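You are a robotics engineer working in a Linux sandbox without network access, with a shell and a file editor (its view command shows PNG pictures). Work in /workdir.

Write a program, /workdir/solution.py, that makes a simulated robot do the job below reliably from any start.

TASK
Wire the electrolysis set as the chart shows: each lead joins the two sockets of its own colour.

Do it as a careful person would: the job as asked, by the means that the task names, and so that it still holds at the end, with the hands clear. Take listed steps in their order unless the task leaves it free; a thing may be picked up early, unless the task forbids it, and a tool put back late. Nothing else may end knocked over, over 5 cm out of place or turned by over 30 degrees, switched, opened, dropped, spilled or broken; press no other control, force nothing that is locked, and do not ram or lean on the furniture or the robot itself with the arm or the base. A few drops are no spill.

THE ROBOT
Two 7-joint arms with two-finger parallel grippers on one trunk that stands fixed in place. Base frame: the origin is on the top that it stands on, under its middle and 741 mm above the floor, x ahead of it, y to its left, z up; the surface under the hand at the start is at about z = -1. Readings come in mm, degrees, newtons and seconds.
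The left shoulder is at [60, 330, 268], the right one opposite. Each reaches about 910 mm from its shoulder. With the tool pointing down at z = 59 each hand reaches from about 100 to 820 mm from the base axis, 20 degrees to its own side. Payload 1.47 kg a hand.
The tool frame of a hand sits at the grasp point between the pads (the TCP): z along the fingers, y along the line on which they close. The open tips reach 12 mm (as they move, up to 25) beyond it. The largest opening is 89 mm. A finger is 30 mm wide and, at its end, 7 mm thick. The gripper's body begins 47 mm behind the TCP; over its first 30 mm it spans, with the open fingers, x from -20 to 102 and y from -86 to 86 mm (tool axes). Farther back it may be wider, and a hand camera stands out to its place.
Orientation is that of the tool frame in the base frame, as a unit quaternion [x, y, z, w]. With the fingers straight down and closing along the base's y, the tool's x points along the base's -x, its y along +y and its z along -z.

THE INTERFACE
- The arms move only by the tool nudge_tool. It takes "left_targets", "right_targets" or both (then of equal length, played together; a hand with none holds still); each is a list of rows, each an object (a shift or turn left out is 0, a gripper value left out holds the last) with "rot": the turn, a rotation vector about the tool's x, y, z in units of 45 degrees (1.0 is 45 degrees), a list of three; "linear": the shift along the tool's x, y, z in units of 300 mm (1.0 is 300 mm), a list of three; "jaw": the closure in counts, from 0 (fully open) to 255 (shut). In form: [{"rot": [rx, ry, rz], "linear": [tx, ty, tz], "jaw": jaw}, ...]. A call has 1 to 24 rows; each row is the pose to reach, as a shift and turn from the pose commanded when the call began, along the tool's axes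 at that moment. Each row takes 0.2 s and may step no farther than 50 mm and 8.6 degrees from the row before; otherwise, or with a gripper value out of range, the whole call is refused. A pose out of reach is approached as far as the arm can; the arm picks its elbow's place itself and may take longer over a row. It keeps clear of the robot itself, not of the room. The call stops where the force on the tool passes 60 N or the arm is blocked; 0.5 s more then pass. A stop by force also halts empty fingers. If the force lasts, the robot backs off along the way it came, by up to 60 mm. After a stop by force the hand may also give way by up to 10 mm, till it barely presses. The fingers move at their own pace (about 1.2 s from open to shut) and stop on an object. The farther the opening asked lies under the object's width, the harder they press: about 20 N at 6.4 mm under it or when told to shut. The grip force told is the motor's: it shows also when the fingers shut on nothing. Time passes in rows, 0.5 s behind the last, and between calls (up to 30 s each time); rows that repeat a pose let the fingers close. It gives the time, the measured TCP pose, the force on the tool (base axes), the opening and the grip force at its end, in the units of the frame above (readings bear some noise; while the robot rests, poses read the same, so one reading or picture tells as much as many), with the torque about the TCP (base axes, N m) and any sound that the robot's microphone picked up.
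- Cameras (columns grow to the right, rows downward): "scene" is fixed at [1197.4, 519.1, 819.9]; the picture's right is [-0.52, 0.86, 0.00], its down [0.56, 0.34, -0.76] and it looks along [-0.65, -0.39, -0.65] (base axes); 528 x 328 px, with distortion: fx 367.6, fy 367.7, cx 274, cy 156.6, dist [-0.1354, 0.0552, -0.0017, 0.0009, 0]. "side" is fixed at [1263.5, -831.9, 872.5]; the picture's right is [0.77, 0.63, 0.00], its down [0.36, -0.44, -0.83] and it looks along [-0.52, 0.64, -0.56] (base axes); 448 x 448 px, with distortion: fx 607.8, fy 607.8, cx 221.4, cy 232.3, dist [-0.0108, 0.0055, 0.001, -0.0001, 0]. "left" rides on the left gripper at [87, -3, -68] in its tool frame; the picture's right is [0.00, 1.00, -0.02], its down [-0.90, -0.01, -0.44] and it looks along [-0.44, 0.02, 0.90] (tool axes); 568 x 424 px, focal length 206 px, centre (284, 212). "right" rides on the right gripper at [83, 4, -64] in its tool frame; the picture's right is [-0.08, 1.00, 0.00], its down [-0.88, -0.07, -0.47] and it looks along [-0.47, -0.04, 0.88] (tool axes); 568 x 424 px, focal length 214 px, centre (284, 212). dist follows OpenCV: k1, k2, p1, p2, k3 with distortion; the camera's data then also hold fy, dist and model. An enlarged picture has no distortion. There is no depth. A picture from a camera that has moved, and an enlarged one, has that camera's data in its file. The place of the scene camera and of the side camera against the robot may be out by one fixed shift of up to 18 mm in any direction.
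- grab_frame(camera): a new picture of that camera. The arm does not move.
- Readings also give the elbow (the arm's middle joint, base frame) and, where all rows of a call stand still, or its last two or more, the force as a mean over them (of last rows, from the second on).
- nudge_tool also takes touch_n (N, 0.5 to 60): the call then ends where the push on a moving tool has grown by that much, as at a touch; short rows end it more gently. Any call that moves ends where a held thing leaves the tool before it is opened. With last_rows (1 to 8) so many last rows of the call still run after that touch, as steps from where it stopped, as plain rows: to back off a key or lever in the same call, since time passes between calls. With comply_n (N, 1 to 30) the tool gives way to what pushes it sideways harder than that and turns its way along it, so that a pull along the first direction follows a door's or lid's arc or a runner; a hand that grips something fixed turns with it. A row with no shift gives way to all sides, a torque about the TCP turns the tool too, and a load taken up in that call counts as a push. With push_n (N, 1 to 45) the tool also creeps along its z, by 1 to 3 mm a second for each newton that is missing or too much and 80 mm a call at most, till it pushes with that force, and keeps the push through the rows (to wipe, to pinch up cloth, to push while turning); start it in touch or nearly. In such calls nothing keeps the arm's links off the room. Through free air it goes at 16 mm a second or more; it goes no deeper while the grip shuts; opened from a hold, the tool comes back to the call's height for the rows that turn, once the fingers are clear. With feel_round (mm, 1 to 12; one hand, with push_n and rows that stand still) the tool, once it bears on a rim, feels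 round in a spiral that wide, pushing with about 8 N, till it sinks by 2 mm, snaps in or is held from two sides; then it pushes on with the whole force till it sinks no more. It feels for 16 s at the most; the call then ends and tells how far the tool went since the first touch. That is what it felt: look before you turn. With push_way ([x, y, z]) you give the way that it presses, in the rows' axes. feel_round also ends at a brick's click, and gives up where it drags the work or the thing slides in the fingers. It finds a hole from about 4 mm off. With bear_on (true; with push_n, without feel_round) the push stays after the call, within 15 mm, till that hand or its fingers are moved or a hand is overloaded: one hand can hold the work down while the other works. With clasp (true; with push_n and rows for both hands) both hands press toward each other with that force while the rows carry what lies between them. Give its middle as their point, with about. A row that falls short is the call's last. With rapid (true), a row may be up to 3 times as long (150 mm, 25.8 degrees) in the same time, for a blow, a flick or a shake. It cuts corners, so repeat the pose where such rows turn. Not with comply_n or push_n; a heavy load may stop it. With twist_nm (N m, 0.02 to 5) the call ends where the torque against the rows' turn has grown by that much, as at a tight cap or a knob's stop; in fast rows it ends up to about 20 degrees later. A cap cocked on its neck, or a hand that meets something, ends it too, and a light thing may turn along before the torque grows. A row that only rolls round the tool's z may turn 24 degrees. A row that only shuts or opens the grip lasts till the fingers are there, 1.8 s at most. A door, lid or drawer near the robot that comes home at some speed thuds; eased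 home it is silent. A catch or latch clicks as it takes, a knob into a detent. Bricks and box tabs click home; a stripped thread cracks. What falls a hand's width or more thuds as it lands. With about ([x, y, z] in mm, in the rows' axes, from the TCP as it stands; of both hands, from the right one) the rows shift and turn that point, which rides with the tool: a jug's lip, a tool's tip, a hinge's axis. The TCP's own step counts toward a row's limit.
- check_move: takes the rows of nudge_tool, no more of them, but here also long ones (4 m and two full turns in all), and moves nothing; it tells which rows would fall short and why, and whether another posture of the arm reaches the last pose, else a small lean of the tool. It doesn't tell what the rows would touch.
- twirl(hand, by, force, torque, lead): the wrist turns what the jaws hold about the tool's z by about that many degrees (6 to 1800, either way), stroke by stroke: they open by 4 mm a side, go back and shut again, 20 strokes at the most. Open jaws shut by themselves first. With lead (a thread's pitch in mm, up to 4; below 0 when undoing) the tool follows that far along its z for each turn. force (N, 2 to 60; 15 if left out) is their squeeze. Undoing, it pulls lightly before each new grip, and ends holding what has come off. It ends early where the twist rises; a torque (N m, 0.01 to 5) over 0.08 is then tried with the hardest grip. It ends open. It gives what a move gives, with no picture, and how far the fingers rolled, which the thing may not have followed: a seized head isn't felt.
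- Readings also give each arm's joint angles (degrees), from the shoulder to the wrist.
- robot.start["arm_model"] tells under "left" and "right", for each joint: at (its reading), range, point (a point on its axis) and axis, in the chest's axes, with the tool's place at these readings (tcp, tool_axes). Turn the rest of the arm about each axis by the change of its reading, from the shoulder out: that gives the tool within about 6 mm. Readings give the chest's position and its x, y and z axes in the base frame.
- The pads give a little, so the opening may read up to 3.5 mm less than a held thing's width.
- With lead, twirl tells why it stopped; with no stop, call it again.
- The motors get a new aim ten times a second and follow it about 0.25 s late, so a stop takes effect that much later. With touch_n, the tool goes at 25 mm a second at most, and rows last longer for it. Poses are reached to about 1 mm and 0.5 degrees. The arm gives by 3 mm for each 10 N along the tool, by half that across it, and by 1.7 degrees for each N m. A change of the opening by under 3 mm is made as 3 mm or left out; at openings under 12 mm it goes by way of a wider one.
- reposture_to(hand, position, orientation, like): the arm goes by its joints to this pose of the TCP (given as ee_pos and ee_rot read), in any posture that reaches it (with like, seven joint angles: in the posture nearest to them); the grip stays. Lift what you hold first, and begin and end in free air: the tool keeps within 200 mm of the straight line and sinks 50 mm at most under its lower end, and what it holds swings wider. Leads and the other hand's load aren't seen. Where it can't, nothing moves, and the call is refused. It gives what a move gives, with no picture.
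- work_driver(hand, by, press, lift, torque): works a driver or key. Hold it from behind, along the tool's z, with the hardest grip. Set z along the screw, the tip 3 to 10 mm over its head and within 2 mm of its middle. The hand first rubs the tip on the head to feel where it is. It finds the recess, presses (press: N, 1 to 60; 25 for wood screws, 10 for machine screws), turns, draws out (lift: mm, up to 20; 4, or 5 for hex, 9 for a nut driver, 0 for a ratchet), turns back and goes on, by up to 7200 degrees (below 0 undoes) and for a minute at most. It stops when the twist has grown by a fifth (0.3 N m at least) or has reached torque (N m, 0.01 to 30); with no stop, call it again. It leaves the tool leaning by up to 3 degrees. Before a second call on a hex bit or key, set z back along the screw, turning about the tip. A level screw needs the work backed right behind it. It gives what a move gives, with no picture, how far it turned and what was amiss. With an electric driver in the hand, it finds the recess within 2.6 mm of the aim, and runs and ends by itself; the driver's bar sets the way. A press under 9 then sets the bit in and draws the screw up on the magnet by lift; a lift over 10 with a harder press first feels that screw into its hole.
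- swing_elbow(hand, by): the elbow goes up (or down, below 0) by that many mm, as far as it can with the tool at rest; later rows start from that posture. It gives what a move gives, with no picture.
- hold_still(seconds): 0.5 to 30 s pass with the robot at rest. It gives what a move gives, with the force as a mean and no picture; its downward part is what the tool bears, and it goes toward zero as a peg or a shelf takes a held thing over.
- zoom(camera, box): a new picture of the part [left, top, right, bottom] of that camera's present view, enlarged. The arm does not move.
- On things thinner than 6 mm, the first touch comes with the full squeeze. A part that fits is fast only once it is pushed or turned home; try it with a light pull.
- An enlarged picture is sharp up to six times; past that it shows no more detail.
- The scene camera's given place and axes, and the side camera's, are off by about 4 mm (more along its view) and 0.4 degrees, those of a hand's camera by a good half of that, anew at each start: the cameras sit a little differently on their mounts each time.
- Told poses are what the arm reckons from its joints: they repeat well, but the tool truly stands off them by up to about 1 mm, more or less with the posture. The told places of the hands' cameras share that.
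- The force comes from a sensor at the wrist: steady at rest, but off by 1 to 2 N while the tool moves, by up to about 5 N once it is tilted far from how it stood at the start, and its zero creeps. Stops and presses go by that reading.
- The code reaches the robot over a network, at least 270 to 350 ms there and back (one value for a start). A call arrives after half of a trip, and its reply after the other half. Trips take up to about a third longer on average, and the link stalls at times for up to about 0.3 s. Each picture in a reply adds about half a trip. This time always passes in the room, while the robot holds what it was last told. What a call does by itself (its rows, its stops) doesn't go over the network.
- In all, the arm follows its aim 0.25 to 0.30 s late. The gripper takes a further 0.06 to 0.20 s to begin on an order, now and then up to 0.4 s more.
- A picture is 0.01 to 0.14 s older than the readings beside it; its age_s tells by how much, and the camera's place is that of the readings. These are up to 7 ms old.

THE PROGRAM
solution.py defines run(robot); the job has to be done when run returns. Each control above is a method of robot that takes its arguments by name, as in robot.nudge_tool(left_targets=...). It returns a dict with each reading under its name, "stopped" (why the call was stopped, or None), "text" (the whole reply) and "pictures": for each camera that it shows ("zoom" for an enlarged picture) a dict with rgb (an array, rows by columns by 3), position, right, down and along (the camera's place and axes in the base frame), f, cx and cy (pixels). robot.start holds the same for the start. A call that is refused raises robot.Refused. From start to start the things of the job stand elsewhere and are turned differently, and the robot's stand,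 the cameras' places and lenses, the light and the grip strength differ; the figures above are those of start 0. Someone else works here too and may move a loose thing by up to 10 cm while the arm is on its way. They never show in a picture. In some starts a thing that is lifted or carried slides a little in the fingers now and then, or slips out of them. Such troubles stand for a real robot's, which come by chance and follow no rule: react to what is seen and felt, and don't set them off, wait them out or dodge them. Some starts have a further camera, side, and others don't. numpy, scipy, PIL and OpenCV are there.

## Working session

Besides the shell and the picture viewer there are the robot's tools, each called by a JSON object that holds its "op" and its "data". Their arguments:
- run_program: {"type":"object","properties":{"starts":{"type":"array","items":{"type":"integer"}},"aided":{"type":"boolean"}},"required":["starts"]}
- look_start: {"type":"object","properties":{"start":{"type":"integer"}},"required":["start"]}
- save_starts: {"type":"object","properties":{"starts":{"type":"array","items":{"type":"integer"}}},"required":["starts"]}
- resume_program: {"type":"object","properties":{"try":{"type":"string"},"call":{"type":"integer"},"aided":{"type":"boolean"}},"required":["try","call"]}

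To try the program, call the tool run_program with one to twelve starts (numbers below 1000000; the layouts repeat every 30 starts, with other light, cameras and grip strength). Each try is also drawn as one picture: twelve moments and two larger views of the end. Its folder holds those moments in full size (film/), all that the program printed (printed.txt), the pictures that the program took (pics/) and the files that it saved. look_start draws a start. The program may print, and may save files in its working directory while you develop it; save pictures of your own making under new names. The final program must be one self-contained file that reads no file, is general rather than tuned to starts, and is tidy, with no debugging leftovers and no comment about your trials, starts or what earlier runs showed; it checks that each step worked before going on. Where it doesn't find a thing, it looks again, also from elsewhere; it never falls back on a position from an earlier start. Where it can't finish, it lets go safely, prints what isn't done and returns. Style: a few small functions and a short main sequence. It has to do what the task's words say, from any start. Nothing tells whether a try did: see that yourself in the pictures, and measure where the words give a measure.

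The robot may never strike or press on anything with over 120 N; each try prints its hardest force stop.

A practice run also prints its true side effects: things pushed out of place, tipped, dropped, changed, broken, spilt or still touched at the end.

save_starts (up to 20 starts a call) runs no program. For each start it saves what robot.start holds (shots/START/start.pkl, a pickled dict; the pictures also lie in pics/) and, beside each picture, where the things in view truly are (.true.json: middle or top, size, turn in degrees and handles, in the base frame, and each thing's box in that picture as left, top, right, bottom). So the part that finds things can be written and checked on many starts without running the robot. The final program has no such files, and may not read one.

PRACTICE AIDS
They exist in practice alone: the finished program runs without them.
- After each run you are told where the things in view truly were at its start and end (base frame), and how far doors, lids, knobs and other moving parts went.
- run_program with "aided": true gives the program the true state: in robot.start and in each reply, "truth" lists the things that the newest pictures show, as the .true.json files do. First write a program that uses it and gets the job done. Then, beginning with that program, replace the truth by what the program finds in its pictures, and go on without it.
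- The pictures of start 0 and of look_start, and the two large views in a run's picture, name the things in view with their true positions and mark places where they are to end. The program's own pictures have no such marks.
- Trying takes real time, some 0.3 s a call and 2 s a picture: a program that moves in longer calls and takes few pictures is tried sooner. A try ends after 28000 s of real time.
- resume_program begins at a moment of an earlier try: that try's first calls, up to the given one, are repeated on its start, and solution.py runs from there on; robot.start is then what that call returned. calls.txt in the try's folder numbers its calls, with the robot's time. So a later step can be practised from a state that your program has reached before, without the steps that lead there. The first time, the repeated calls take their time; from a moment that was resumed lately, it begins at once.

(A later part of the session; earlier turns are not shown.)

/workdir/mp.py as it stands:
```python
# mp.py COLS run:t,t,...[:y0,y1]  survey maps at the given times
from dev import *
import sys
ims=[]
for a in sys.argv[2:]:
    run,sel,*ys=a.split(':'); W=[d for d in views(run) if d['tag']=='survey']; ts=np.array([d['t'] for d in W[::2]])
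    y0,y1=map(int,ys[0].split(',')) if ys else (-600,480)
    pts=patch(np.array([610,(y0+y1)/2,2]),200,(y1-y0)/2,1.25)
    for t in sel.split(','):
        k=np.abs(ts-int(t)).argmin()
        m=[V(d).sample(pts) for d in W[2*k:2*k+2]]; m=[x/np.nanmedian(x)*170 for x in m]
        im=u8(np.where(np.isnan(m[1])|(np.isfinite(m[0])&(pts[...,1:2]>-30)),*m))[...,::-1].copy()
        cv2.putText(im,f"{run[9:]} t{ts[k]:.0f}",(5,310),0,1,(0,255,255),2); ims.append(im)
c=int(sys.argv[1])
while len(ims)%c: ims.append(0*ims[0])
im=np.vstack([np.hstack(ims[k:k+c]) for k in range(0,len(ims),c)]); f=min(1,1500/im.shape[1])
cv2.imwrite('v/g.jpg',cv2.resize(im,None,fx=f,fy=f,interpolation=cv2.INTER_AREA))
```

View /workdir/v/g.jpg

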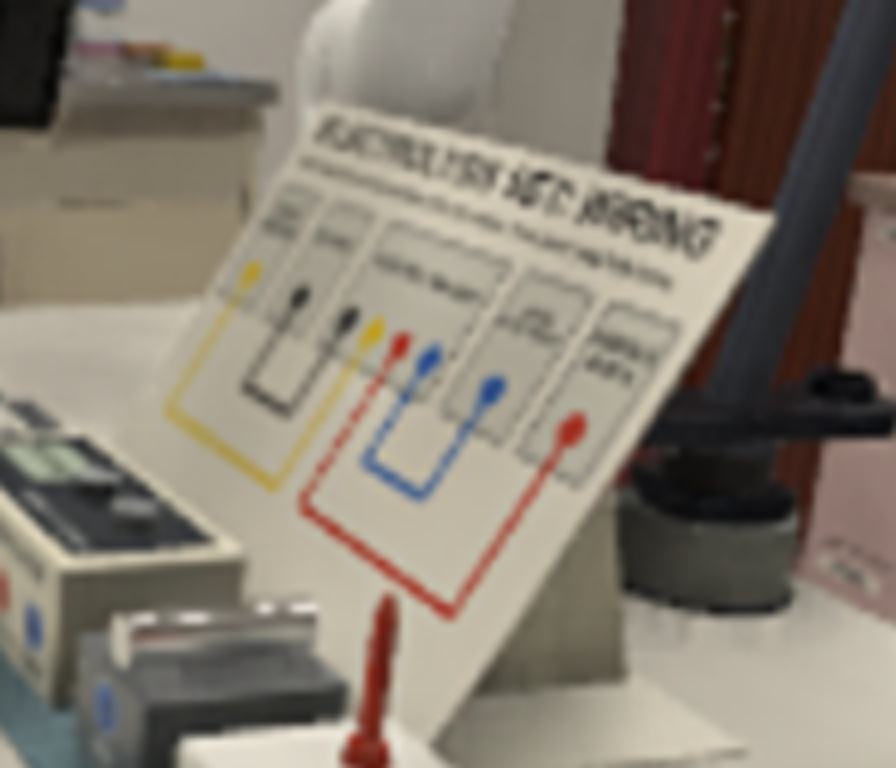

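{"op": "run_program", "data": {"starts": [61,63,64,66,75,76,79,80,81,83,85,68]}}

```text
start 61: the program ran to its end; ended at 883 s after 431 calls; force stops 0; side effects: none; picture: runs/032_start61/film.png
truly, at the start (base frame, mm): red lead middle [627.0, 286.0, 4.0]; red plug middle [698.0, 193.0, 5.0], turned 24.0 degrees; red plug middle [604.0, 177.0, 5.0], turned 7.0 degrees; yellow lead middle [710.0, -253.0, 0.0]; yellow plug middle [673.0, -366.0, 5.0], turned -29.0 degrees; yellow plug middle [654.0, -342.0, 5.0], turned -16.0 degrees; blue lead middle [564.0, -286.0, 2.0]; blue plug middle [610.0, -382.0, 5.0], turned -162.0 degrees; blue plug middle [561.0, -392.0, 5.0], turned -10.0 degrees; black lead middle [603.0, 345.0, 1.0]; black plug middle [610.0, 241.0, 5.0], turned -18.0 degrees; black plug middle [571.0, 246.0, 5.0], turned -55.0 degrees; battery block middle [441.0, -156.0, 40.0], turned 90.0 degrees; foot switch middle [441.0, -265.0, 40.0], turned 90.0 degrees; wiring chart middle [222.0, 148.0, 124.0], turned 83.0 degrees; electrolysis unit middle [441.0, 10.0, 50.0], turned 90.0 degrees
truly, at the end (base frame, mm): red lead middle [571.0, 161.0, 21.0]; red plug middle [493.0, 35.0, 41.0], turned 94.0 degrees; red plug middle [496.0, 285.0, 41.0], turned -93.0 degrees; yellow lead middle [572.0, -139.0, 21.0]; yellow plug middle [491.0, -265.0, 41.0], turned -93.0 degrees; yellow plug middle [485.0, -12.0, 41.0], turned -90.0 degrees; blue lead middle [595.0, 132.0, 20.0]; blue plug middle [493.0, 81.0, 41.0], turned 94.0 degrees; blue plug middle [499.0, 178.0, 41.0], turned -97.0 degrees; black lead middle [592.0, -118.0, 20.0]; black plug middle [498.0, -160.0, 41.0], turned 94.0 degrees; black plug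 middle [495.0, -58.0, 41.0], turned -125.0 degrees; foot switch middle [440.0, -265.0, 40.0], turned 89.0 degrees; hand electrode middle [439.0, 179.0, 45.0], turned 90.0 degrees; needle dock middle [436.0, 286.0, 68.0], turned 90.0 degrees; battery block middle [436.0, -157.0, 40.0], turned 87.0 degrees
truly, parts that move: teal mailer front wall turns from 90 (shut) to 0 (open) degrees: 0 at the start, 0 to 0 on the way, 0 at the end
Setback: the yellow plug could not be gripped
All four leads are plugged in.

start 63: the program ran to its end; ended at 1616 s after 768 calls; force stops 0; side effects: none; picture: runs/032_start63/film.png
truly, at the start (base frame, mm): red lead middle [656.0, 296.0, 0.0]; red plug middle [662.0, 192.0, 2.0], turned 14.0 degrees; red plug middle [688.0, 205.0, 2.0], turned 16.0 degrees; yellow lead middle [691.0, -269.0, -2.0]; yellow plug middle [695.0, -401.0, 2.0], turned -156.0 degrees; yellow plug middle [640.0, -355.0, 2.0], turned -23.0 degrees; blue lead middle [557.0, -253.0, -1.0]; blue plug middle [526.0, -354.0, 2.0], turned 154.0 degrees; blue plug middle [490.0, -335.0, 2.0], turned -29.0 degrees; black lead middle [576.0, 269.0, -2.0]; black plug middle [618.0, 181.0, 2.0], turned -172.0 degrees; black plug middle [568.0, 156.0, 2.0], turned -143.0 degrees; wiring chart middle [219.0, -91.0, 121.0], turned 85.0 degrees; battery block middle [416.0, -129.0, 35.0], turned 92.0 degrees; foot switch middle [419.0, -234.0, 36.0], turned 92.0 degrees; hand electrode middle [407.0, 195.0, 41.0], turned 92.0 degrees
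truly, at the end (base frame, mm): red lead middle [569.0, 162.0, 11.0]; red plug middle [569.0, 243.0, 2.0], turned 102.0 degrees; red plug middle [463.0, 205.0, 36.0], turned -146.0 degrees; yellow lead middle [551.0, -113.0, 15.0]; yellow plug middle [467.0, -232.0, 37.0], turned -102.0 degrees; yellow plug middle [456.0, 3.0, 37.0], turned -90.0 degrees; blue lead middle [527.0, 116.0, 21.0]; blue plug middle [417.0, 156.0, 38.0], turned 76.0 degrees; blue plug middle [461.0, 95.0, 37.0], turned -97.0 degrees; black lead middle [552.0, -47.0, 34.0]; black plug middle [474.0, -128.0, 36.0], turned 103.0 degrees; black plug middle [466.0, -42.0, 36.0], turned -145.0 degrees; needle dock middle [416.0, 248.0, 63.0], turned 48.0 degrees; foot switch middle [417.0, -234.0, 36.0], turned 92.0 degrees; hand electrode middle [359.0, 155.0, 39.0], turned 91.0 degrees; battery block middle [414.0, -130.0, 35.0], turned 92.0 degrees
Setback: a lead caught on something or slipped out of the fingers
Setback: a lead caught on something or slipped out of the fingers
Setback: the red plug did not find its hole
Setback: the red plug sat badly in the fingers
Setback: a red socket was not in its place
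Setback: a lead caught on something or slipped out of the fingers
Setback: the red plug sat badly in the fingers
Setback: the right hand did not get to its place
Setback: a blue socket was not in its place
Setback: the red plug sat badly in the fingers
Setback: a lead caught on something or slipped out of the fingers
Setback: a lead caught on something or slipped out of the fingers
Setback: the red plug could not be gripped
Setback: a lead caught on something or slipped out of the fingers
Not plugged home at both ends: red

start 64: the program ran to its end; ended at 795 s after 394 calls; force stops 0; side effects: none; picture: runs/032_start64/film.png
truly, at the start (base frame, mm): red lead middle [606.0, 281.0, -3.0]; red plug middle [668.0, 180.0, 0.0], turned -166.0 degrees; red plug middle [571.0, 178.0, 0.0], turned 7.0 degrees; yellow lead middle [755.0, -309.0, -6.0]; yellow plug middle [739.0, -420.0, 0.0], turned 145.0 degrees; yellow plug middle [682.0, -401.0, -1.0], turned 156.0 degrees; blue lead middle [604.0, -326.0, -3.0]; blue plug middle [633.0, -427.0, 0.0], turned -174.0 degrees; blue plug middle [593.0, -430.0, 0.0], turned 3.0 degrees; black lead middle [669.0, 190.0, -2.0]; black plug middle [666.0, 86.0, 0.0], turned -18.0 degrees; black plug middle [626.0, 94.0, 0.0], turned -13.0 degrees; hand electrode middle [433.0, 139.0, 38.0], turned 92.0 degrees; needle dock middle [430.0, 244.0, 61.0], turned 92.0 degrees; wiring chart middle [220.0, 48.0, 119.0], turned 94.0 degrees; electrolysis unit middle [437.0, -23.0, 43.0], turned 92.0 degrees
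truly, at the end (base frame, mm): red lead middle [565.0, 128.0, 13.0]; red plug middle [491.0, 2.0, 34.0], turned 94.0 degrees; red plug middle [486.0, 247.0, 34.0], turned -92.0 degrees; yellow lead middle [573.0, -165.0, 14.0]; yellow plug middle [491.0, -288.0, 34.0], turned 93.0 degrees; yellow plug middle [484.0, -44.0, 34.0], turned -89.0 degrees; blue lead middle [587.0, 97.0, 14.0]; blue plug middle [490.0, 46.0, 34.0], turned 93.0 degrees; blue plug middle [485.0, 143.0, 34.0], turned -92.0 degrees; black lead middle [579.0, -97.0, 41.0]; black plug middle [499.0, -182.0, 35.0], turned -82.0 degrees; black plug middle [495.0, -88.0, 34.0], turned -103.0 degrees; foot switch middle [441.0, -289.0, 33.0], turned 92.0 degrees; needle dock middle [429.0, 245.0, 61.0], turned 92.0 degrees; hand electrode middle [428.0, 142.0, 38.0], turned 92.0 degrees; battery block middle [440.0, -184.0, 33.0], turned 92.0 degrees
All four leads are plugged in.

start 66: the program ran to its end; ended at 826 s after 402 calls; force stops 0; side effects: none; picture: runs/032_start66/film.png
truly, at the start (base frame, mm): red lead middle [612.0, 140.0, 0.0]; red plug middle [657.0, 44.0, 3.0], turned -161.0 degrees; red plug middle [618.0, 32.0, 3.0], turned 16.0 degrees; yellow lead middle [612.0, -388.0, 0.0]; yellow plug middle [630.0, -475.0, 3.0], turned 169.0 degrees; yellow plug middle [608.0, -518.0, 3.0], turned -1.0 degrees; blue lead middle [515.0, -354.0, 1.0]; blue plug middle [529.0, -463.0, 3.0], turned -178.0 degrees; blue plug middle [507.0, -452.0, 3.0], turned 7.0 degrees; black lead middle [601.0, 221.0, 0.0]; black plug middle [627.0, 120.0, 3.0], turned -1.0 degrees; black plug middle [565.0, 116.0, 3.0], turned -12.0 degrees; hand electrode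 middle [428.0, 55.0, 44.0], turned 82.0 degrees; battery block middle [380.0, -276.0, 38.0], turned 82.0 degrees; electrolysis unit middle [404.0, -110.0, 49.0], turned 82.0 degrees; needle dock middle [444.0, 162.0, 67.0], turned 82.0 degrees
truly, at the end (base frame, mm): red lead middle [553.0, 13.0, 19.0]; red plug middle [459.0, -99.0, 40.0], turned 82.0 degrees; red plug middle [501.0, 152.0, 40.0], turned -102.0 degrees; yellow lead middle [518.0, -281.0, 25.0]; yellow plug middle [416.0, -391.0, 40.0], turned 87.0 degrees; yellow plug middle [444.0, -145.0, 40.0], turned -103.0 degrees; blue lead middle [575.0, -18.0, 18.0]; blue plug middle [468.0, -54.0, 40.0], turned 81.0 degrees; blue plug middle [485.0, 48.0, 40.0], turned -101.0 degrees; black lead middle [538.0, -256.0, 17.0]; black plug middle [435.0, -287.0, 39.0], turned 91.0 degrees; black plug middle [444.0, -193.0, 39.0], turned -131.0 degrees; needle dock middle [442.0, 162.0, 67.0], turned 81.0 degrees; battery block middle [374.0, -276.0, 38.0], turned 80.0 degrees; foot switch middle [365.0, -383.0, 39.0], turned 81.0 degrees; hand electrode middle [425.0, 56.0, 44.0], turned 82.0 degrees
All four leads are plugged in.

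start 75: the program ran to its end; ended at 850 s after 413 calls; force stops 0; side effects: none; picture: runs/032_start75/film.png
truly, at the start (base frame, mm): red lead middle [641.0, 234.0, -4.0]; red plug middle [637.0, 139.0, -1.0], turned 156.0 degrees; red plug middle [559.0, 140.0, -1.0], turned -36.0 degrees; yellow lead middle [691.0, -318.0, -12.0]; yellow plug middle [663.0, -439.0, 0.0], turned 160.0 degrees; yellow plug middle [620.0, -397.0, -1.0], turned 154.0 degrees; blue lead middle [551.0, -313.0, -3.0]; blue plug middle [576.0, -416.0, -1.0], turned 180.0 degrees; blue plug middle [505.0, -418.0, 0.0], turned -16.0 degrees; black lead middle [541.0, 265.0, -4.0]; black plug middle [535.0, 146.0, 0.0], turned -174.0 degrees; black plug middle [523.0, 187.0, 0.0], turned 8.0 degrees; hand electrode middle [381.0, 122.0, 40.0], turned 94.0 degrees; needle dock middle [373.0, 228.0, 63.0], turned 94.0 degrees; electrolysis unit middle [392.0, -41.0, 45.0], turned 94.0 degrees; wiring chart middle [198.0, -45.0, 125.0], turned 89.0 degrees
truly, at the end (base frame, mm): red lead middle [513.0, 115.0, 15.0]; red plug middle [443.0, -14.0, 36.0], turned 97.0 degrees; red plug middle [427.0, 231.0, 36.0], turned -92.0 degrees; yellow lead middle [535.0, -175.0, 16.0]; yellow plug middle [457.0, -306.0, 36.0], turned 92.0 degrees; yellow plug middle [439.0, -61.0, 36.0], turned 94.0 degrees; blue lead middle [499.0, 117.0, 27.0]; blue plug middle [439.0, 33.0, 36.0], turned 116.0 degrees; blue plug middle [436.0, 126.0, 36.0], turned -82.0 degrees; black lead middle [504.0, -180.0, 15.0]; black plug middle [462.0, -197.0, 38.0], turned 56.0 degrees; black plug middle [451.0, -108.0, 36.0], turned -121.0 degrees; foot switch middle [406.0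, -310.0, 35.0], turned 94.0 degrees; battery block middle [395.0, -203.0, 34.0], turned 94.0 degrees; needle dock middle [368.0, 228.0, 63.0], turned 94.0 degrees; hand electrode middle [376.0, 122.0, 40.0], turned 94.0 degrees
Not plugged home at both ends: black

start 76: the program ran to its end; ended at 795 s after 386 calls; force stops 0; side effects: none; picture: runs/032_start76/film.png
truly, at the start (base frame, mm): red lead middle [588.0, 257.0, -3.0]; red plug middle [602.0, 154.0, -1.0], turned -177.0 degrees; red plug middle [562.0, 153.0, -1.0], turned -18.0 degrees; yellow lead middle [619.0, -294.0, -5.0]; yellow plug middle [654.0, -414.0, -1.0], turned -74.0 degrees; yellow plug middle [614.0, -395.0, -1.0], turned -162.0 degrees; blue lead middle [597.0, -333.0, 0.0]; blue plug middle [561.0, -435.0, -1.0], turned -174.0 degrees; blue plug middle [526.0, -399.0, -1.0], turned 136.0 degrees; black lead middle [569.0, 347.0, -5.0]; black plug middle [594.0, 241.0, -1.0], turned -7.0 degrees; black plug middle [513.0, 251.0, -1.0], turned 170.0 degrees; hand electrode middle [427.0, 155.0, 39.0], turned 86.0 degrees; needle dock middle [434.0, 256.0, 62.0], turned 86.0 degrees; foot switch middle [397.0, -259.0, 34.0], turned 86.0 degrees; battery block middle [404.0, -157.0, 33.0], turned 86.0 degrees
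truly, at the end (base frame, mm): red lead middle [560.0, 127.0, 31.0]; red plug middle [471.0, 18.0, 34.0], turned 90.0 degrees; red plug middle [491.0, 252.0, 34.0], turned -100.0 degrees; yellow lead middle [544.0, -153.0, 18.0]; yellow plug middle [445.0, -262.0, 35.0], turned -95.0 degrees; yellow plug middle [461.0, -28.0, 35.0], turned -92.0 degrees; blue lead middle [576.0, 90.0, 15.0]; blue plug middle [476.0, 64.0, 35.0], turned 87.0 degrees; blue plug middle [484.0, 151.0, 35.0], turned -97.0 degrees; black lead middle [552.0, -128.0, 13.0]; black plug middle [466.0, -75.0, 35.0], turned -100.0 degrees; black plug middle [464.0, -162.0, 34.0], turned -109.0 degrees; needle dock middle [432.0, 257.0, 62.0], turned 86.0 degrees; hand electrode middle [425.0, 156.0, 39.0], turned 86.0 degrees; foot switch middle [394.0, -258.0, 34.0], turned 86.0 degrees; battery block middle [402.0, -158.0, 33.0], turned 85.0 degrees
truly, parts that move: teal mailer front wall turns from 90 (shut) to 0 (open) degrees: 0 at the start, 0 to 0 on the way, 0 at the end
All four leads are plugged in.

start 79: the program ran to its end; ended at 810 s after 403 calls; force stops 0; side effects: none; picture: runs/032_start79/film.png
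truly, at the start (base frame, mm): red lead middle [634.0, 181.0, -5.0]; red plug middle [622.0, 67.0, -2.0], turned 173.0 degrees; red plug middle [558.0, 107.0, -2.0], turned -44.0 degrees; yellow lead middle [658.0, -318.0, -6.0]; yellow plug middle [658.0, -436.0, -2.0], turned 173.0 degrees; yellow plug middle [600.0, -413.0, -2.0], turned -41.0 degrees; blue lead middle [561.0, -336.0, -5.0]; blue plug middle [537.0, -439.0, -2.0], turned 157.0 degrees; blue plug middle [500.0, -423.0, -2.0], turned -25.0 degrees; black lead middle [642.0, 212.0, -4.0]; black plug middle [544.0, 147.0, -2.0], turned -39.0 degrees; black plug middle [556.0, 194.0, -2.0], turned -61.0 degrees; battery block middle [390.0, -188.0, 31.0], turned 92.0 degrees; foot switch middle [395.0, -293.0, 32.0], turned 92.0 degrees; hand electrode middle [377.0, 136.0, 37.0], turned 92.0 degrees; electrolysis unit middle [383.0, -26.0, 42.0], turned 92.0 degrees
truly, at the end (base frame, mm): red lead middle [510.0, 126.0, 12.0]; red plug middle [433.0, 0.0, 33.0], turned 98.0 degrees; red plug middle [430.0, 244.0, 33.0], turned -90.0 degrees; yellow lead middle [522.0, -164.0, 11.0]; yellow plug middle [445.0, -292.0, 33.0], turned 94.0 degrees; yellow plug middle [430.0, -46.0, 33.0], turned -89.0 degrees; blue lead middle [479.0, 130.0, 13.0]; blue plug middle [430.0, 46.0, 33.0], turned 99.0 degrees; blue plug middle [433.0, 138.0, 33.0], turned -54.0 degrees; black lead middle [491.0, -164.0, 10.0]; black plug middle [446.0, -186.0, 33.0], turned 84.0 degrees; black plug middle [442.0, -92.0, 33.0], turned -94.0 degrees; foot switch middle [393.0, -294.0, 32.0], turned 92.0 degrees; needle dock middle [371.0, 241.0, 60.0], turned 93.0 degrees; battery block middle [386.0, -189.0, 31.0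], turned 93.0 degrees; hand electrode middle [375.0, 136.0, 37.0], turned 93.0 degrees
All four leads are plugged in.

start 80: the program ran to its end; ended at 863 s after 433 calls; force stops 0; side effects: none; picture: runs/032_start80/film.png
truly, at the start (base frame, mm): red lead middle [612.0, 150.0, -5.0]; red plug middle [672.0, 64.0, -3.0], turned -152.0 degrees; red plug middle [636.0, 46.0, -3.0], turned 22.0 degrees; yellow lead middle [564.0, -410.0, -5.0]; yellow plug middle [540.0, -514.0, -3.0], turned -36.0 degrees; yellow plug middle [487.0, -507.0, -3.0], turned -34.0 degrees; blue lead middle [633.0, -359.0, -6.0]; blue plug middle [621.0, -474.0, -3.0], turned 156.0 degrees; blue plug middle [558.0, -431.0, -3.0], turned -27.0 degrees; black lead middle [565.0, 147.0, -6.0]; black plug middle [540.0, 85.0, -3.0], turned -27.0 degrees; black plug middle [554.0, 24.0, -3.0], turned -17.0 degrees; hand electrode middle [424.0, 70.0, 37.0], turned 93.0 degrees; needle dock middle [419.0, 174.0, 59.0], turned 93.0 degrees; electrolysis unit middle [433.0, -89.0, 42.0], turned 93.0 degrees; battery block middle [442.0, -248.0, 31.0], turned 93.0 degrees
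truly, at the end (base frame, mm): red lead middle [560.0, 58.0, 13.0]; red plug middle [475.0, 176.0, 32.0], turned 90.0 degrees; red plug middle [484.0, -67.0, 32.0], turned 89.0 degrees; yellow lead middle [577.0, -226.0, 11.0]; yellow plug middle [496.0, -349.0, 32.0], turned -87.0 degrees; yellow plug middle [478.0, -113.0, 32.0], turned -90.0 degrees; blue lead middle [561.0, 13.0, 10.0]; blue plug middle [483.0, -21.0, 32.0], turned 93.0 degrees; blue plug middle [480.0, 73.0, 32.0], turned -87.0 degrees; black lead middle [572.0, -166.0, 37.0]; black plug middle [498.0, -245.0, 33.0], turned -84.0 degrees; black plug middle [490.0, -159.0, 32.0], turned -97.0 degrees; battery block middle [437.0, -250.0, 31.0], turned 94.0 degrees; foot switch middle [446.0, -353.0, 32.0], turned 94.0 degrees; needle dock middle [416.0, 173.0, 59.0], turned 93.0 degrees; hand electrode middle [422.0, 70.0, 37.0], turned 93.0 degrees
Setback: the blue plug sat badly in the fingers
All four leads are plugged in.

start 81: the program ran to its end; ended at 816 s after 401 calls; force stops 0; side effects: none; picture: runs/032_start81/film.png
truly, at the start (base frame, mm): red lead middle [637.0, 124.0, 2.0]; red plug middle [699.0, 64.0, 5.0], turned -120.0 degrees; red plug middle [672.0, 5.0, 5.0], turned 24.0 degrees; yellow lead middle [669.0, -344.0, 1.0]; yellow plug middle [693.0, -453.0, 5.0], turned -8.0 degrees; yellow plug middle [644.0, -462.0, 5.0], turned -7.0 degrees; blue lead middle [578.0, -386.0, 2.0]; blue plug middle [591.0, -498.0, 5.0], turned -178.0 degrees; blue plug middle [569.0, -481.0, 5.0], turned 5.0 degrees; black lead middle [580.0, 237.0, 1.0]; black plug middle [594.0, 124.0, 5.0], turned 0.0 degrees; black plug middle [570.0, 146.0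, 5.0], turned 13.0 degrees; hand electrode middle [452.0, 98.0, 46.0], turned 84.0 degrees; battery block middle [419.0, -224.0, 40.0], turned 84.0 degrees; foot switch middle [408.0, -328.0, 40.0], turned 84.0 degrees; wiring chart middle [231.0, -41.0, 126.0], turned 84.0 degrees
truly, at the end (base frame, mm): red lead middle [582.0, 68.0, 19.0]; red plug middle [492.0, -45.0, 41.0], turned -100.0 degrees; red plug middle [518.0, 198.0, 41.0], turned -99.0 degrees; yellow lead middle [559.0, -222.0, 27.0]; yellow plug middle [459.0, -333.0, 41.0], turned -97.0 degrees; yellow plug middle [479.0, -92.0, 41.0], turned -96.0 degrees; blue lead middle [602.0, 37.0, 20.0]; blue plug middle [498.0, 2.0, 41.0], turned 86.0 degrees; blue plug middle [507.0, 93.0, 41.0], turned -99.0 degrees; black lead middle [580.0, -199.0, 19.0]; black plug middle [476.0, -231.0, 41.0], turned 97.0 degrees; black plug middle [485.0, -141.0, 41.0], turned -108.0 degrees; needle dock middle [457.0, 204.0, 69.0], turned 85.0 degrees; battery block middle [414.0, -224.0, 40.0], turned 83.0 degrees; foot switch middle [406.0, -328.0, 40.0], turned 84.0 degrees; hand electrode middle [447.0, 99.0, 46.0], turned 84.0 degrees
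All four leads are plugged in.

start 83: the program ran to its end; ended at 817 s after 392 calls; force stops 0; side effects: none; picture: runs/032_start83/film.png
truly, at the start (base frame, mm): red lead middle [565.0, 265.0, 2.0]; red plug middle [537.0, 160.0, 3.0], turned 154.0 degrees; red plug middle [502.0, 180.0, 3.0], turned -30.0 degrees; yellow lead middle [590.0, -227.0, 0.0]; yellow plug middle [643.0, -339.0, 3.0], turned -75.0 degrees; yellow plug middle [583.0, -337.0, 3.0], turned -159.0 degrees; blue lead middle [531.0, -210.0, 0.0]; blue plug middle [536.0, -313.0, 3.0], turned -179.0 degrees; blue plug middle [504.0, -314.0, 3.0], turned -10.0 degrees; black lead middle [646.0, 302.0, -1.0]; black plug middle [625.0, 187.0, 3.0], turned 175.0 degrees; black plug middle [593.0, 227.0, 3.0], turned 168.0 degrees; hand electrode middle [378.0, 226.0, 44.0], turned 87.0 degrees; electrolysis unit middle [370.0, 67.0, 49.0], turned 87.0 degrees; wiring chart middle [168.0, 57.0, 120.0], turned 93.0 degrees; needle dock middle [383.0, 330.0, 68.0], turned 87.0 degrees
truly, at the end (base frame, mm): red lead middle [514.0, 205.0, 19.0]; red plug middle [427.0, 88.0, 40.0], turned 89.0 degrees; red plug middle [440.0, 326.0, 40.0], turned -99.0 degrees; yellow lead middle [502.0, -84.0, 17.0]; yellow plug middle [409.0, -197.0, 40.0], turned -93.0 degrees; yellow plug middle [416.0, 40.0, 40.0], turned -92.0 degrees; blue lead middle [519.0, 198.0, 26.0]; blue plug middle [430.0, 136.0, 40.0], turned -99.0 degrees; blue plug middle [434.0, 224.0, 40.0], turned -93.0 degrees; black lead middle [504.0, -17.0, 48.0]; black plug middle [423.0, -95.0, 40.0], turned 86.0 degrees; black plug middle [423.0, -8.0, 39.0], turned -145.0 degrees; hand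 electrode middle [373.0, 227.0, 44.0], turned 87.0 degrees; needle dock middle [379.0, 330.0, 68.0], turned 87.0 degrees; foot switch middle [356.0, -195.0, 39.0], turned 88.0 degrees; electrolysis unit middle [365.0, 67.0, 49.0], turned 86.0 degrees
All four leads are plugged in.

start 85: the program ran to its end; ended at 1453 s after 721 calls; force stops 0; side effects: epil yellow lead a on the floor; epil yellow lead b on the floor; picture: runs/032_start85/film.png
truly, at the start (base frame, mm): red lead middle [483.0, 264.0, -4.0]; red plug middle [561.0, 193.0, -1.0], turned -136.0 degrees; red plug middle [530.0, 167.0, -1.0], turned 39.0 degrees; yellow lead middle [601.0, -239.0, -2.0]; yellow plug middle [663.0, -344.0, -1.0], turned -12.0 degrees; yellow plug middle [665.0, -306.0, -1.0], turned 100.0 degrees; blue lead middle [558.0, -233.0, -4.0]; blue plug middle [583.0, -314.0, -1.0], turned 158.0 degrees; blue plug middle [542.0, -350.0, -1.0], turned -15.0 degrees; black lead middle [486.0, 338.0, -4.0]; black plug middle [513.0, 237.0, -1.0], turned 11.0 degrees; black plug middle [473.0, 233.0, 3.0], turned -96.0 degrees; hand electrode middle [351.0, 234.0, 39.0], turned 95.0 degrees; electrolysis unit middle [366.0, 70.0, 44.0], turned 95.0 degrees; needle dock middle [341.0, 340.0, 62.0], turned 95.0 degrees; wiring chart middle [183.0, 9.0, 122.0], turned 92.0 degrees
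truly, at the end (base frame, mm): red lead middle [469.0, 257.0, 16.0]; red plug middle [434.0, 147.0, 35.0], turned -59.0 degrees; red plug middle [399.0, 347.0, 35.0], turned 96.0 degrees; yellow lead middle [799.0, -281.0, -743.0]; yellow plug middle [677.0, -283.0, -741.0], turned 99.0 degrees; yellow plug middle [704.0, -341.0, -741.0], turned 105.0 degrees; blue lead middle [498.0, 258.0, 18.0]; blue plug middle [408.0, 185.0, 35.0], turned 119.0 degrees; blue plug middle [406.0, 243.0, 35.0], turned -83.0 degrees; black lead middle [493.0, -30.0, 16.0]; black plug middle [441.0, -89.0, 35.0], turned 89.0 degrees; black plug middle [480.0, 65.0, 35.0], turned -77.0 degrees; foot switch middle [392.0, -200.0, 34.0], turned 95.0 degrees; battery block middle [379.0, -95.0, 33.0], turned 95.0 degrees; hand electrode middle [347.0, 235.0, 39.0], turned 97.0 degrees; needle dock middle [339.0, 341.0, 62.0], turned 96.0 degrees
Setback: a lead caught on something or slipped out of the fingers
Setback: a device was not in its place
Setback: the red cable could not be gripped
Setback: the red cable could not be gripped
Setback: the red cable could not be gripped
Setback: the red cable could not be gripped
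Setback: the red cable could not be gripped
Setback: the red cable could not be gripped
Setback: a blue socket was not in its place
Setback: the yellow plug could not be gripped
Setback: a yellow socket was not in its place
Setback: the yellow plug could not be gripped
Setback: the yellow plug could not be gripped
Setback: the yellow plug could not be gripped
Setback: the yellow lead was not found
Setback: the yellow lead was not found
Setback: the yellow lead was not found
Setback: the yellow lead was not found
Setback: the yellow lead was not found
Setback: the red cable could not be gripped
Setback: the red cable could not be gripped
Setback: the red cable could not be gripped
Setback: the red cable could not be gripped
Setback: the red cable could not be gripped
Setback: the red cable could not be gripped
Setback: the red cable could not be gripped
Setback: the red cable could not be gripped
Setback: the red cable could not be gripped
Setback: the red cable could not be gripped
Setback: the yellow lead was not found
Setback: the yellow lead was not found
Setback: the yellow lead was not found
Setback: the yellow lead was not found
Setback: the yellow lead was not found
Setback: the yellow lead was not found
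Setback: the yellow lead was not found
Setback: the yellow lead was not found
Setback: the yellow lead was not found
Setback: the yellow lead was not found
Not plugged home at both ends: red, yellow

start 68: the program ran to its end; ended at 939 s after 457 calls; force stops 0; side effects: none; picture: runs/032_start68/film.png
truly, at the start (base frame, mm): red lead middle [715.0, 179.0, -6.0]; red plug middle [673.0, 83.0, -2.0], turned 152.0 degrees; red plug middle [640.0, 106.0, -2.0], turned -36.0 degrees; yellow lead middle [649.0, -306.0, -5.0]; yellow plug middle [673.0, -435.0, -2.0], turned -133.0 degrees; yellow plug middle [595.0, -398.0, -2.0], turned -18.0 degrees; blue lead middle [485.0, -334.0, -5.0]; blue plug middle [549.0, -420.0, -2.0], turned -156.0 degrees; blue plug middle [512.0, -438.0, -2.0], turned -144.0 degrees; black lead middle [665.0, 256.0, -5.0]; black plug middle [624.0, 167.0, -2.0], turned 158.0 degrees; black plug middle [596.0, 176.0, -2.0], turned -135.0 degrees; battery block middle [419.0, -167.0, 34.0], turned 82.0 degrees; foot switch middle [406.0, -268.0, 35.0], turned 83.0 degrees; electrolysis unit middle [440.0, -11.0, 44.0], turned 83.0 degrees; wiring chart middle [218.0, 29.0, 116.0], turned 78.0 degrees
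truly, at the end (base frame, mm): red lead middle [581.0, 107.0, 12.0]; red plug middle [482.0, 3.0, 33.0], turned 84.0 degrees; red plug middle [524.0, 239.0, 33.0], turned -101.0 degrees; yellow lead middle [540.0, -172.0, 12.0]; yellow plug middle [438.0, -276.0, 33.0], turned -150.0 degrees; yellow plug middle [467.0, -40.0, 33.0], turned -100.0 degrees; blue lead middle [597.0, 96.0, 14.0]; blue plug middle [489.0, 48.0, 33.0], turned 81.0 degrees; blue plug middle [508.0, 138.0, 33.0], turned 88.0 degrees; black lead middle [550.0, -104.0, 40.0]; black plug middle [469.0, -87.0, 32.0], turned 67.0 degrees; black plug middle [461.0, -175.0, 33.0], turned -97.0 degrees; needle dock middle [466.0, 247.0, 59.0], turned 82.0 degrees; hand electrode middle [451.0, 147.0, 37.0], turned 82.0 degrees; foot switch middle [389.0, -267.0, 32.0], turned 80.0 degrees; battery block middle [401.0, -165.0, 32.0], turned 80.0 degrees
All four leads are plugged in.
```

```bash
cd /workdir; sed -i "s/\[:110\]/[-0:][:0] + ('left the tool' if 'left the tool' in st else 'touch' if 'changed' in st else st[20:90])/" src/debug.py; python3 sm.py -a 032_start63 | sed 's/stopped in row [^]]*\]/]/g' | cut -c1-260 | head -14; python3 mp.py 3 032_start63:20,150,220,260,300,400,500,600,700,800,1000,1600:-250,480
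```

```text
== 032_start63 24 steps
60 bla l2 (568,155) gap0 w13 held(-22,20,0) P(10mm,14N,S) e(0.8,1.0)
158 bla r1 (566,-81) gap0 w13 held(-22,20,0) P(12mm,17N,S) e(1.5,0.7)
235 red l7 (685,206) gap5 w13 held(-22,25,1) P(16mm,15N) e(0.3,-4.5) [>> left [472. 302. 67. 2. -0. 0.] ]
341 DRAW red l (648,232) gap0 w3
370 red l4 (656,144) gap0 w13 [>> left [650. 151. 317. 140. 0. -0.] ] [T: a lead caught on something or slipped out of the fingers]
427 red l7 (634,79) gap-0 w13 [>> left [ 627. 82. 276. -176. 0. 0.] ] [T: a lead caught on something or slipped out of the fingers]
485 red l7 (574,271) gap0 w13 held(-20,20,-1) hole(-0.0,-0.0,0.01) P(-8mm,15N) e(-1.5,-3.9) hole(0.0,-0.0,0.01) P(-2mm,11N) e(-0.3,-2.3) hole(-0.0,0.0,0.01) P(-0mm,12N) e(-2.0,-2.3) hole(-0.0,-0.0,0.01) P(3mm,13N) e(-1.7,-2.0) hole(-0.0,-0.
644 red l7 (575,322) gap0 w13 held(-19,21,-20) [T: the red plug sat badly in the fingers]
715 DRAW red l (611,232) gap0 w3
749 red l7 (629,339) [T: a red socket was not in its place]
758 red l7 (628,339) gap0 w13 [>> left [636. 336. 272. -8. -0. 0.] ] [T: a lead caught on something or slipped out of the fingers]
812 red l7 (534,149) gap0 w13 held(-19,21,-20) [T: the red plug sat badly in the fingers]
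885 blu r5 (528,-352) [>> [511. 153. 97. 2. 18. -0.] aim [ 528. -352. 120. 60. 0. 0.] right hand out of reach, approached as far as t] [T: the right hand did not get to its place] [>> [510. 152. 118. 2. 18. 0.] aim [511. 153. 190. 2. 18. -0
```

View /workdir/v/g.jpg

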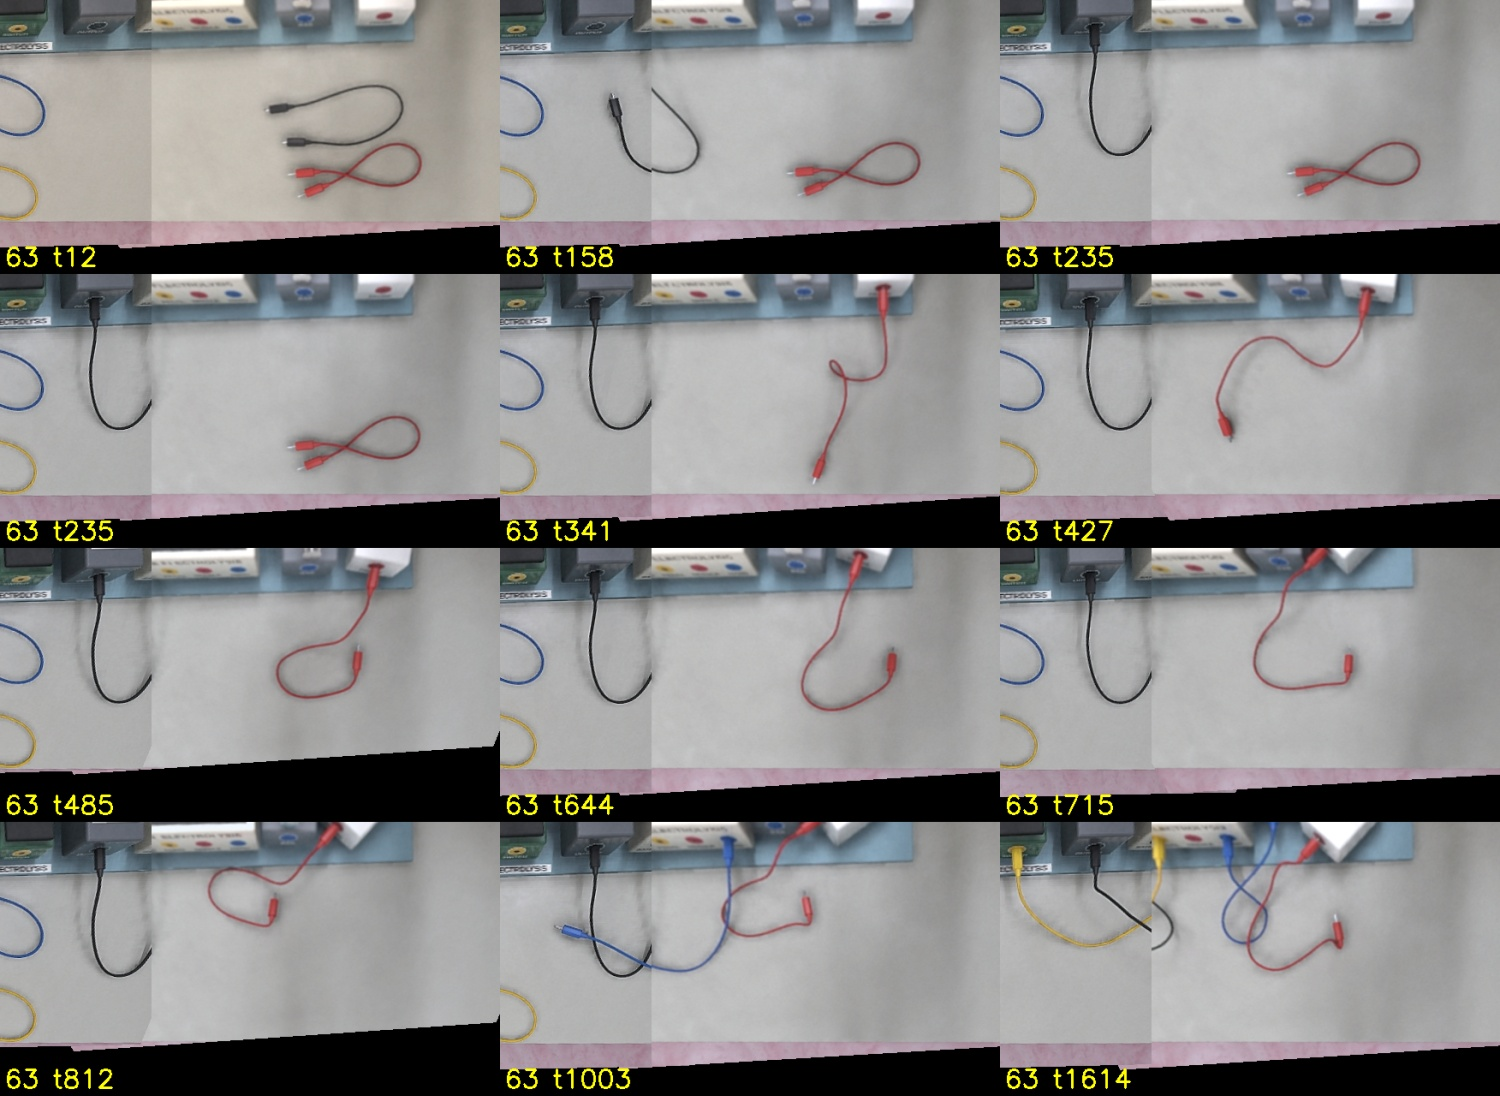

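```bash
cd /workdir && awk '$1>=290 && $1<=342' runs/032_start63/log.txt | grep -v " view " | cut -c1-170; python3 sm.py 032_start75 | cut -c1-260; awk '$1>=195 && $1<=290' runs/032_start75/log.txt | grep "held\|push\|eased\|boot\|>>\|hole" | cut -c1-170
```

```text
  300 backed 7.38 -0.46 [-0.7 -0.3 -0.5]
  302 hole [0.  0.3 0.8] 0.25
  304 push 0.0 -3.09 0.54 -0.45 [0. 0. 0.] [-0.7 -0.3 -0.5] 0.0 12.9 False
  306 push -0.3 -1.01 -0.24 -0.15 [-0.3 -0.1  0.2] [ 0.2 -0.2 -0.5] 0.2 12.9 False
  308 push -0.01 1.7 0.18 -0.15 [ 0.  -0.4  0.3] [ 0.1 -0.2 -0.4] -0.1 12.9 False
  310 push 2.37 3.7 0.22 0.15 [ 2.4 -0.9 -0.2] [ 0.1 -0.2 -0.4] -0.1 12.9 False
  311 push 5.6 5.2 0.16 -0.15 [ 5.6  0.2 -1.5] [ 0.  -0.2 -0.4] 0.0 12.9 False
  313 push 7.38 5.69 0.04 -0.25 [ 7.4 -0.5 -1.5] [-0.3 -0.4 -0.6] 0.1 12.9 False
  314 push 7.62 8.0 0.06 0.45 [ 7.6  0.7 -1.8] [-0.8 -0.4 -0.4] 0.2 12.9 False
  316 push 10.5 9.13 0.29 -1.35 [10.5  0.1 -1.9] [-2.8 -1.2 -0.3] 1.3 12.3 False
  317 push 14.89 9.52 0.06 -2.45 [14.9  0.  -1.1] [-4.3 -1.1  1. ] 1.7 12.3 False
  318 push 4.8 16.26 0.5 -4.65 [4.8 0.1 8.4] [-6.7 -0.5  1.7] 2.8 0.0 False
  320 eased [-0.9 -0.4  1.6] 0.28 -4.55 [-3.8 -1.9 -0.5]
  321   >> left [472. 302.  67.   2.  -0.   0.] stopped in row 3 (left hand): the held thing left the tool; the commanded pose is now the measured one
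  326 NOTE boot 0.0
  341 plug red 0.91 [695.  215.    1.5] -20.0 clutter 0.0
  341 plug red 0.78 [462.5 308.8   1.5] -180.0 clutter 0.49
  341 DRAW red left [647.5 232.5   1.5] -25.81 259.15 [608.8 162.5  -5.5] False
== 032_start75 8 steps
159 bla r1 (581,-10) gap0 w13 held(-20,20,0) P(1mm,12N) e(1.0,0.1) hole(0.1,-2.9,0.25) P(2mm,13N) e(1.4,-0.0) [boot 12.8] P(3mm,12N) e(-2.1,-2.4)
  201 held 0.0 3.51 [-20.   0.  20.] 0
  219 hole [ 0.  -0.1  0.3] 0.25
  221 push 0.0 -3.7 0.36 0.48 [0. 0. 0.] [-0.5  0.   0.4] 0.0 13.4 False
  222 push -0.07 -1.0 0.27 0.28 [-0.1  0.4  0.1] [0.1 0.3 0.3] 0.0 13.4 False
  224 push 4.11 -0.43 -0.19 -0.12 [ 4.1  0.3 -1.4] [-0.2  0.5  0.7] 0.2 13.4 False
  225 push 5.11 -0.06 -0.23 -0.52 [ 5.1  0.3 -2.3] [-2.3 -0.1  0.4] 1.9 13.4 False
  227 push 7.74 0.27 0.13 -0.42 [ 7.7  0.8 -1.9] [-5.1 -0.3  1.4] 2.1 13.4 False
  228 push 11.69 0.55 1.16 -0.22 [11.7  0.2 -4.3] [-8.2  0.7  2.2] 2.8 13.4 False
  230 eased [-0.5  0.5  0. ] 0.96 0.08 [-4.8  1.8  3.2]
  233 hole [ 0.   0.1 -2.9] 0.25
  235 push 0.0 -3.07 -0.11 -0.02 [0. 0. 0.] [-4.8  1.8  3.2] 0.0 13.4 False
  236 push 0.1 -1.54 0.3 0.28 [0.1 0.  0.3] [-4.4  1.6  3.1] -0.2 13.4 False
  238 push 4.68 -0.07 -0.1 -0.22 [ 4.7 -0.1 -1.3] [-4.4  1.5  3.1] -0.2 13.4 False
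  240 push 7.39 0.28 0.47 -0.82 [ 7.4  0.1 -0.7] [-3.5 -0.1  2.4] -0.2 13.4 False
  241 push 10.76 0.5 0.81 -1.82 [10.8 -0.2 -2. ] [-4.4  0.4  2.7] 0.5 13.4 False
  242 push 10.59 2.07 1.72 -0.62 [10.7 -1.2 -3.4] [-5.7  1.   3.2] 1.7 13.4 False
  244 push 12.99 2.45 1.46 -0.92 [13.1 -1.1 -4. ] [-8.2  1.3  3.9] 2.2 13.4 False
  246 eased [-2.8  0.9 -0.3] 1.38 -0.02 [-3.2  1.1  2.7]
  252 NOTE boot 12.8
  252 push 0.0 3.0 0.0 0.0 [0. 0. 0.] [-3.2  1.1  2.7] 0.0 12.8 False
  253 push 2.93 3.09 -0.32 -0.5 [ 3.  -0.9  0.5] [-0.3  0.4  0.6] 0.2 12.8 False
  255 push 7.04 2.25 -2.08 -1.4 [ 6.9  2.3 -0.4] [-2.6  0.7  1.2] 1.8 8.3 False
  256 push 9.85 2.24 -2.21 -1.9 [ 9.7  2.5 -1.4] [-5.3  1.8  2.2] 2.2 8.3 False
  258 push 11.83 2.63 -2.06 -2.7 [11.7  2.3 -0.7] [-7.6  2.2  2.8] 2.6 8.3 False
  259 eased [-4.4  0.4  0.6] -2.06 -2.4 [-2.5  0.8  1.6]
```

```bash
cd /workdir && python3 sm.py -a 032_start85 | sed 's/stopped in row [^]]*\]/]/g' | cut -c1-220 | head -19; python3 mp.py 2 032_start85:20,130,220,320,480,600,760,830,900,960
```

```text
== 032_start85 31 steps
60 bla l2 (472,235) gap4 w13 held(-20,20,2) P(11mm,13N,S) e(0.5,0.5)
156 bla r1 (559,42) gap4 w13 held(-29,23,-3) P(16mm,17N,S) e(1.8,-0.8)
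241 red l4 (569,160) gap4 w13 held(-22,24,1) P(19mm,14N) e(0.8,-7.0) [>> left [429. 99. 66. 5. -0. -0.] ]
348 red l4 (602,289) gap0 w13 [>> left [ 600. 277. 308. -104. 0. 0.] ] [T: a lead caught on something or slipped out of the fingers]
404 red l4 (508,152) gap0 w13 held(-22,19,5) [T: a device was not in its place]
492 red l7 (600,161) gap4 w14 held(-24,22,-2) P(14mm,12N,S) e(0.4,-0.2)
596 DRAW red l (466,172) gap0 w0 [T: the red cable could not be gripped]
616 DRAW red l (466,162) gap0 w0 [T: the red cable could not be gripped]
638 DRAW red l (465,181) gap0 w0 [T: the red cable could not be gripped]
659 DRAW red l (465,176) gap0 w0 [T: the red cable could not be gripped]
680 DRAW red l (466,166) gap0 w0 [T: the red cable could not be gripped]
701 DRAW red l (468,185) gap0 w0 [T: the red cable could not be gripped]
723 blu r5 (584,-314) [>> [511. 152. 186. 6. 12. 0.] aim [514. 157. 194. 6. 12. 0.] right hand out of reach, approached as far as the] [T: a blue socket was not in its place]
739 blu r5 (582,-314) relay gap0 w13
796 blu l5 (510,162) gap0 w13 held(-21,20,1) P(17mm,16N,S) e(0.2,-0.7)
892 blu l6 (506,358) gap0 w13 held(-20,20,-1) P(15mm,11N,S) e(0.3,0.3)
975 yel r0 (659,-331) [land 0 13 land 56 4 lost] gap4 w3 [T: the yellow plug could not be gripped]
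1015 yel r3 (684,-354) [T: a yellow socket was not in its place]
```

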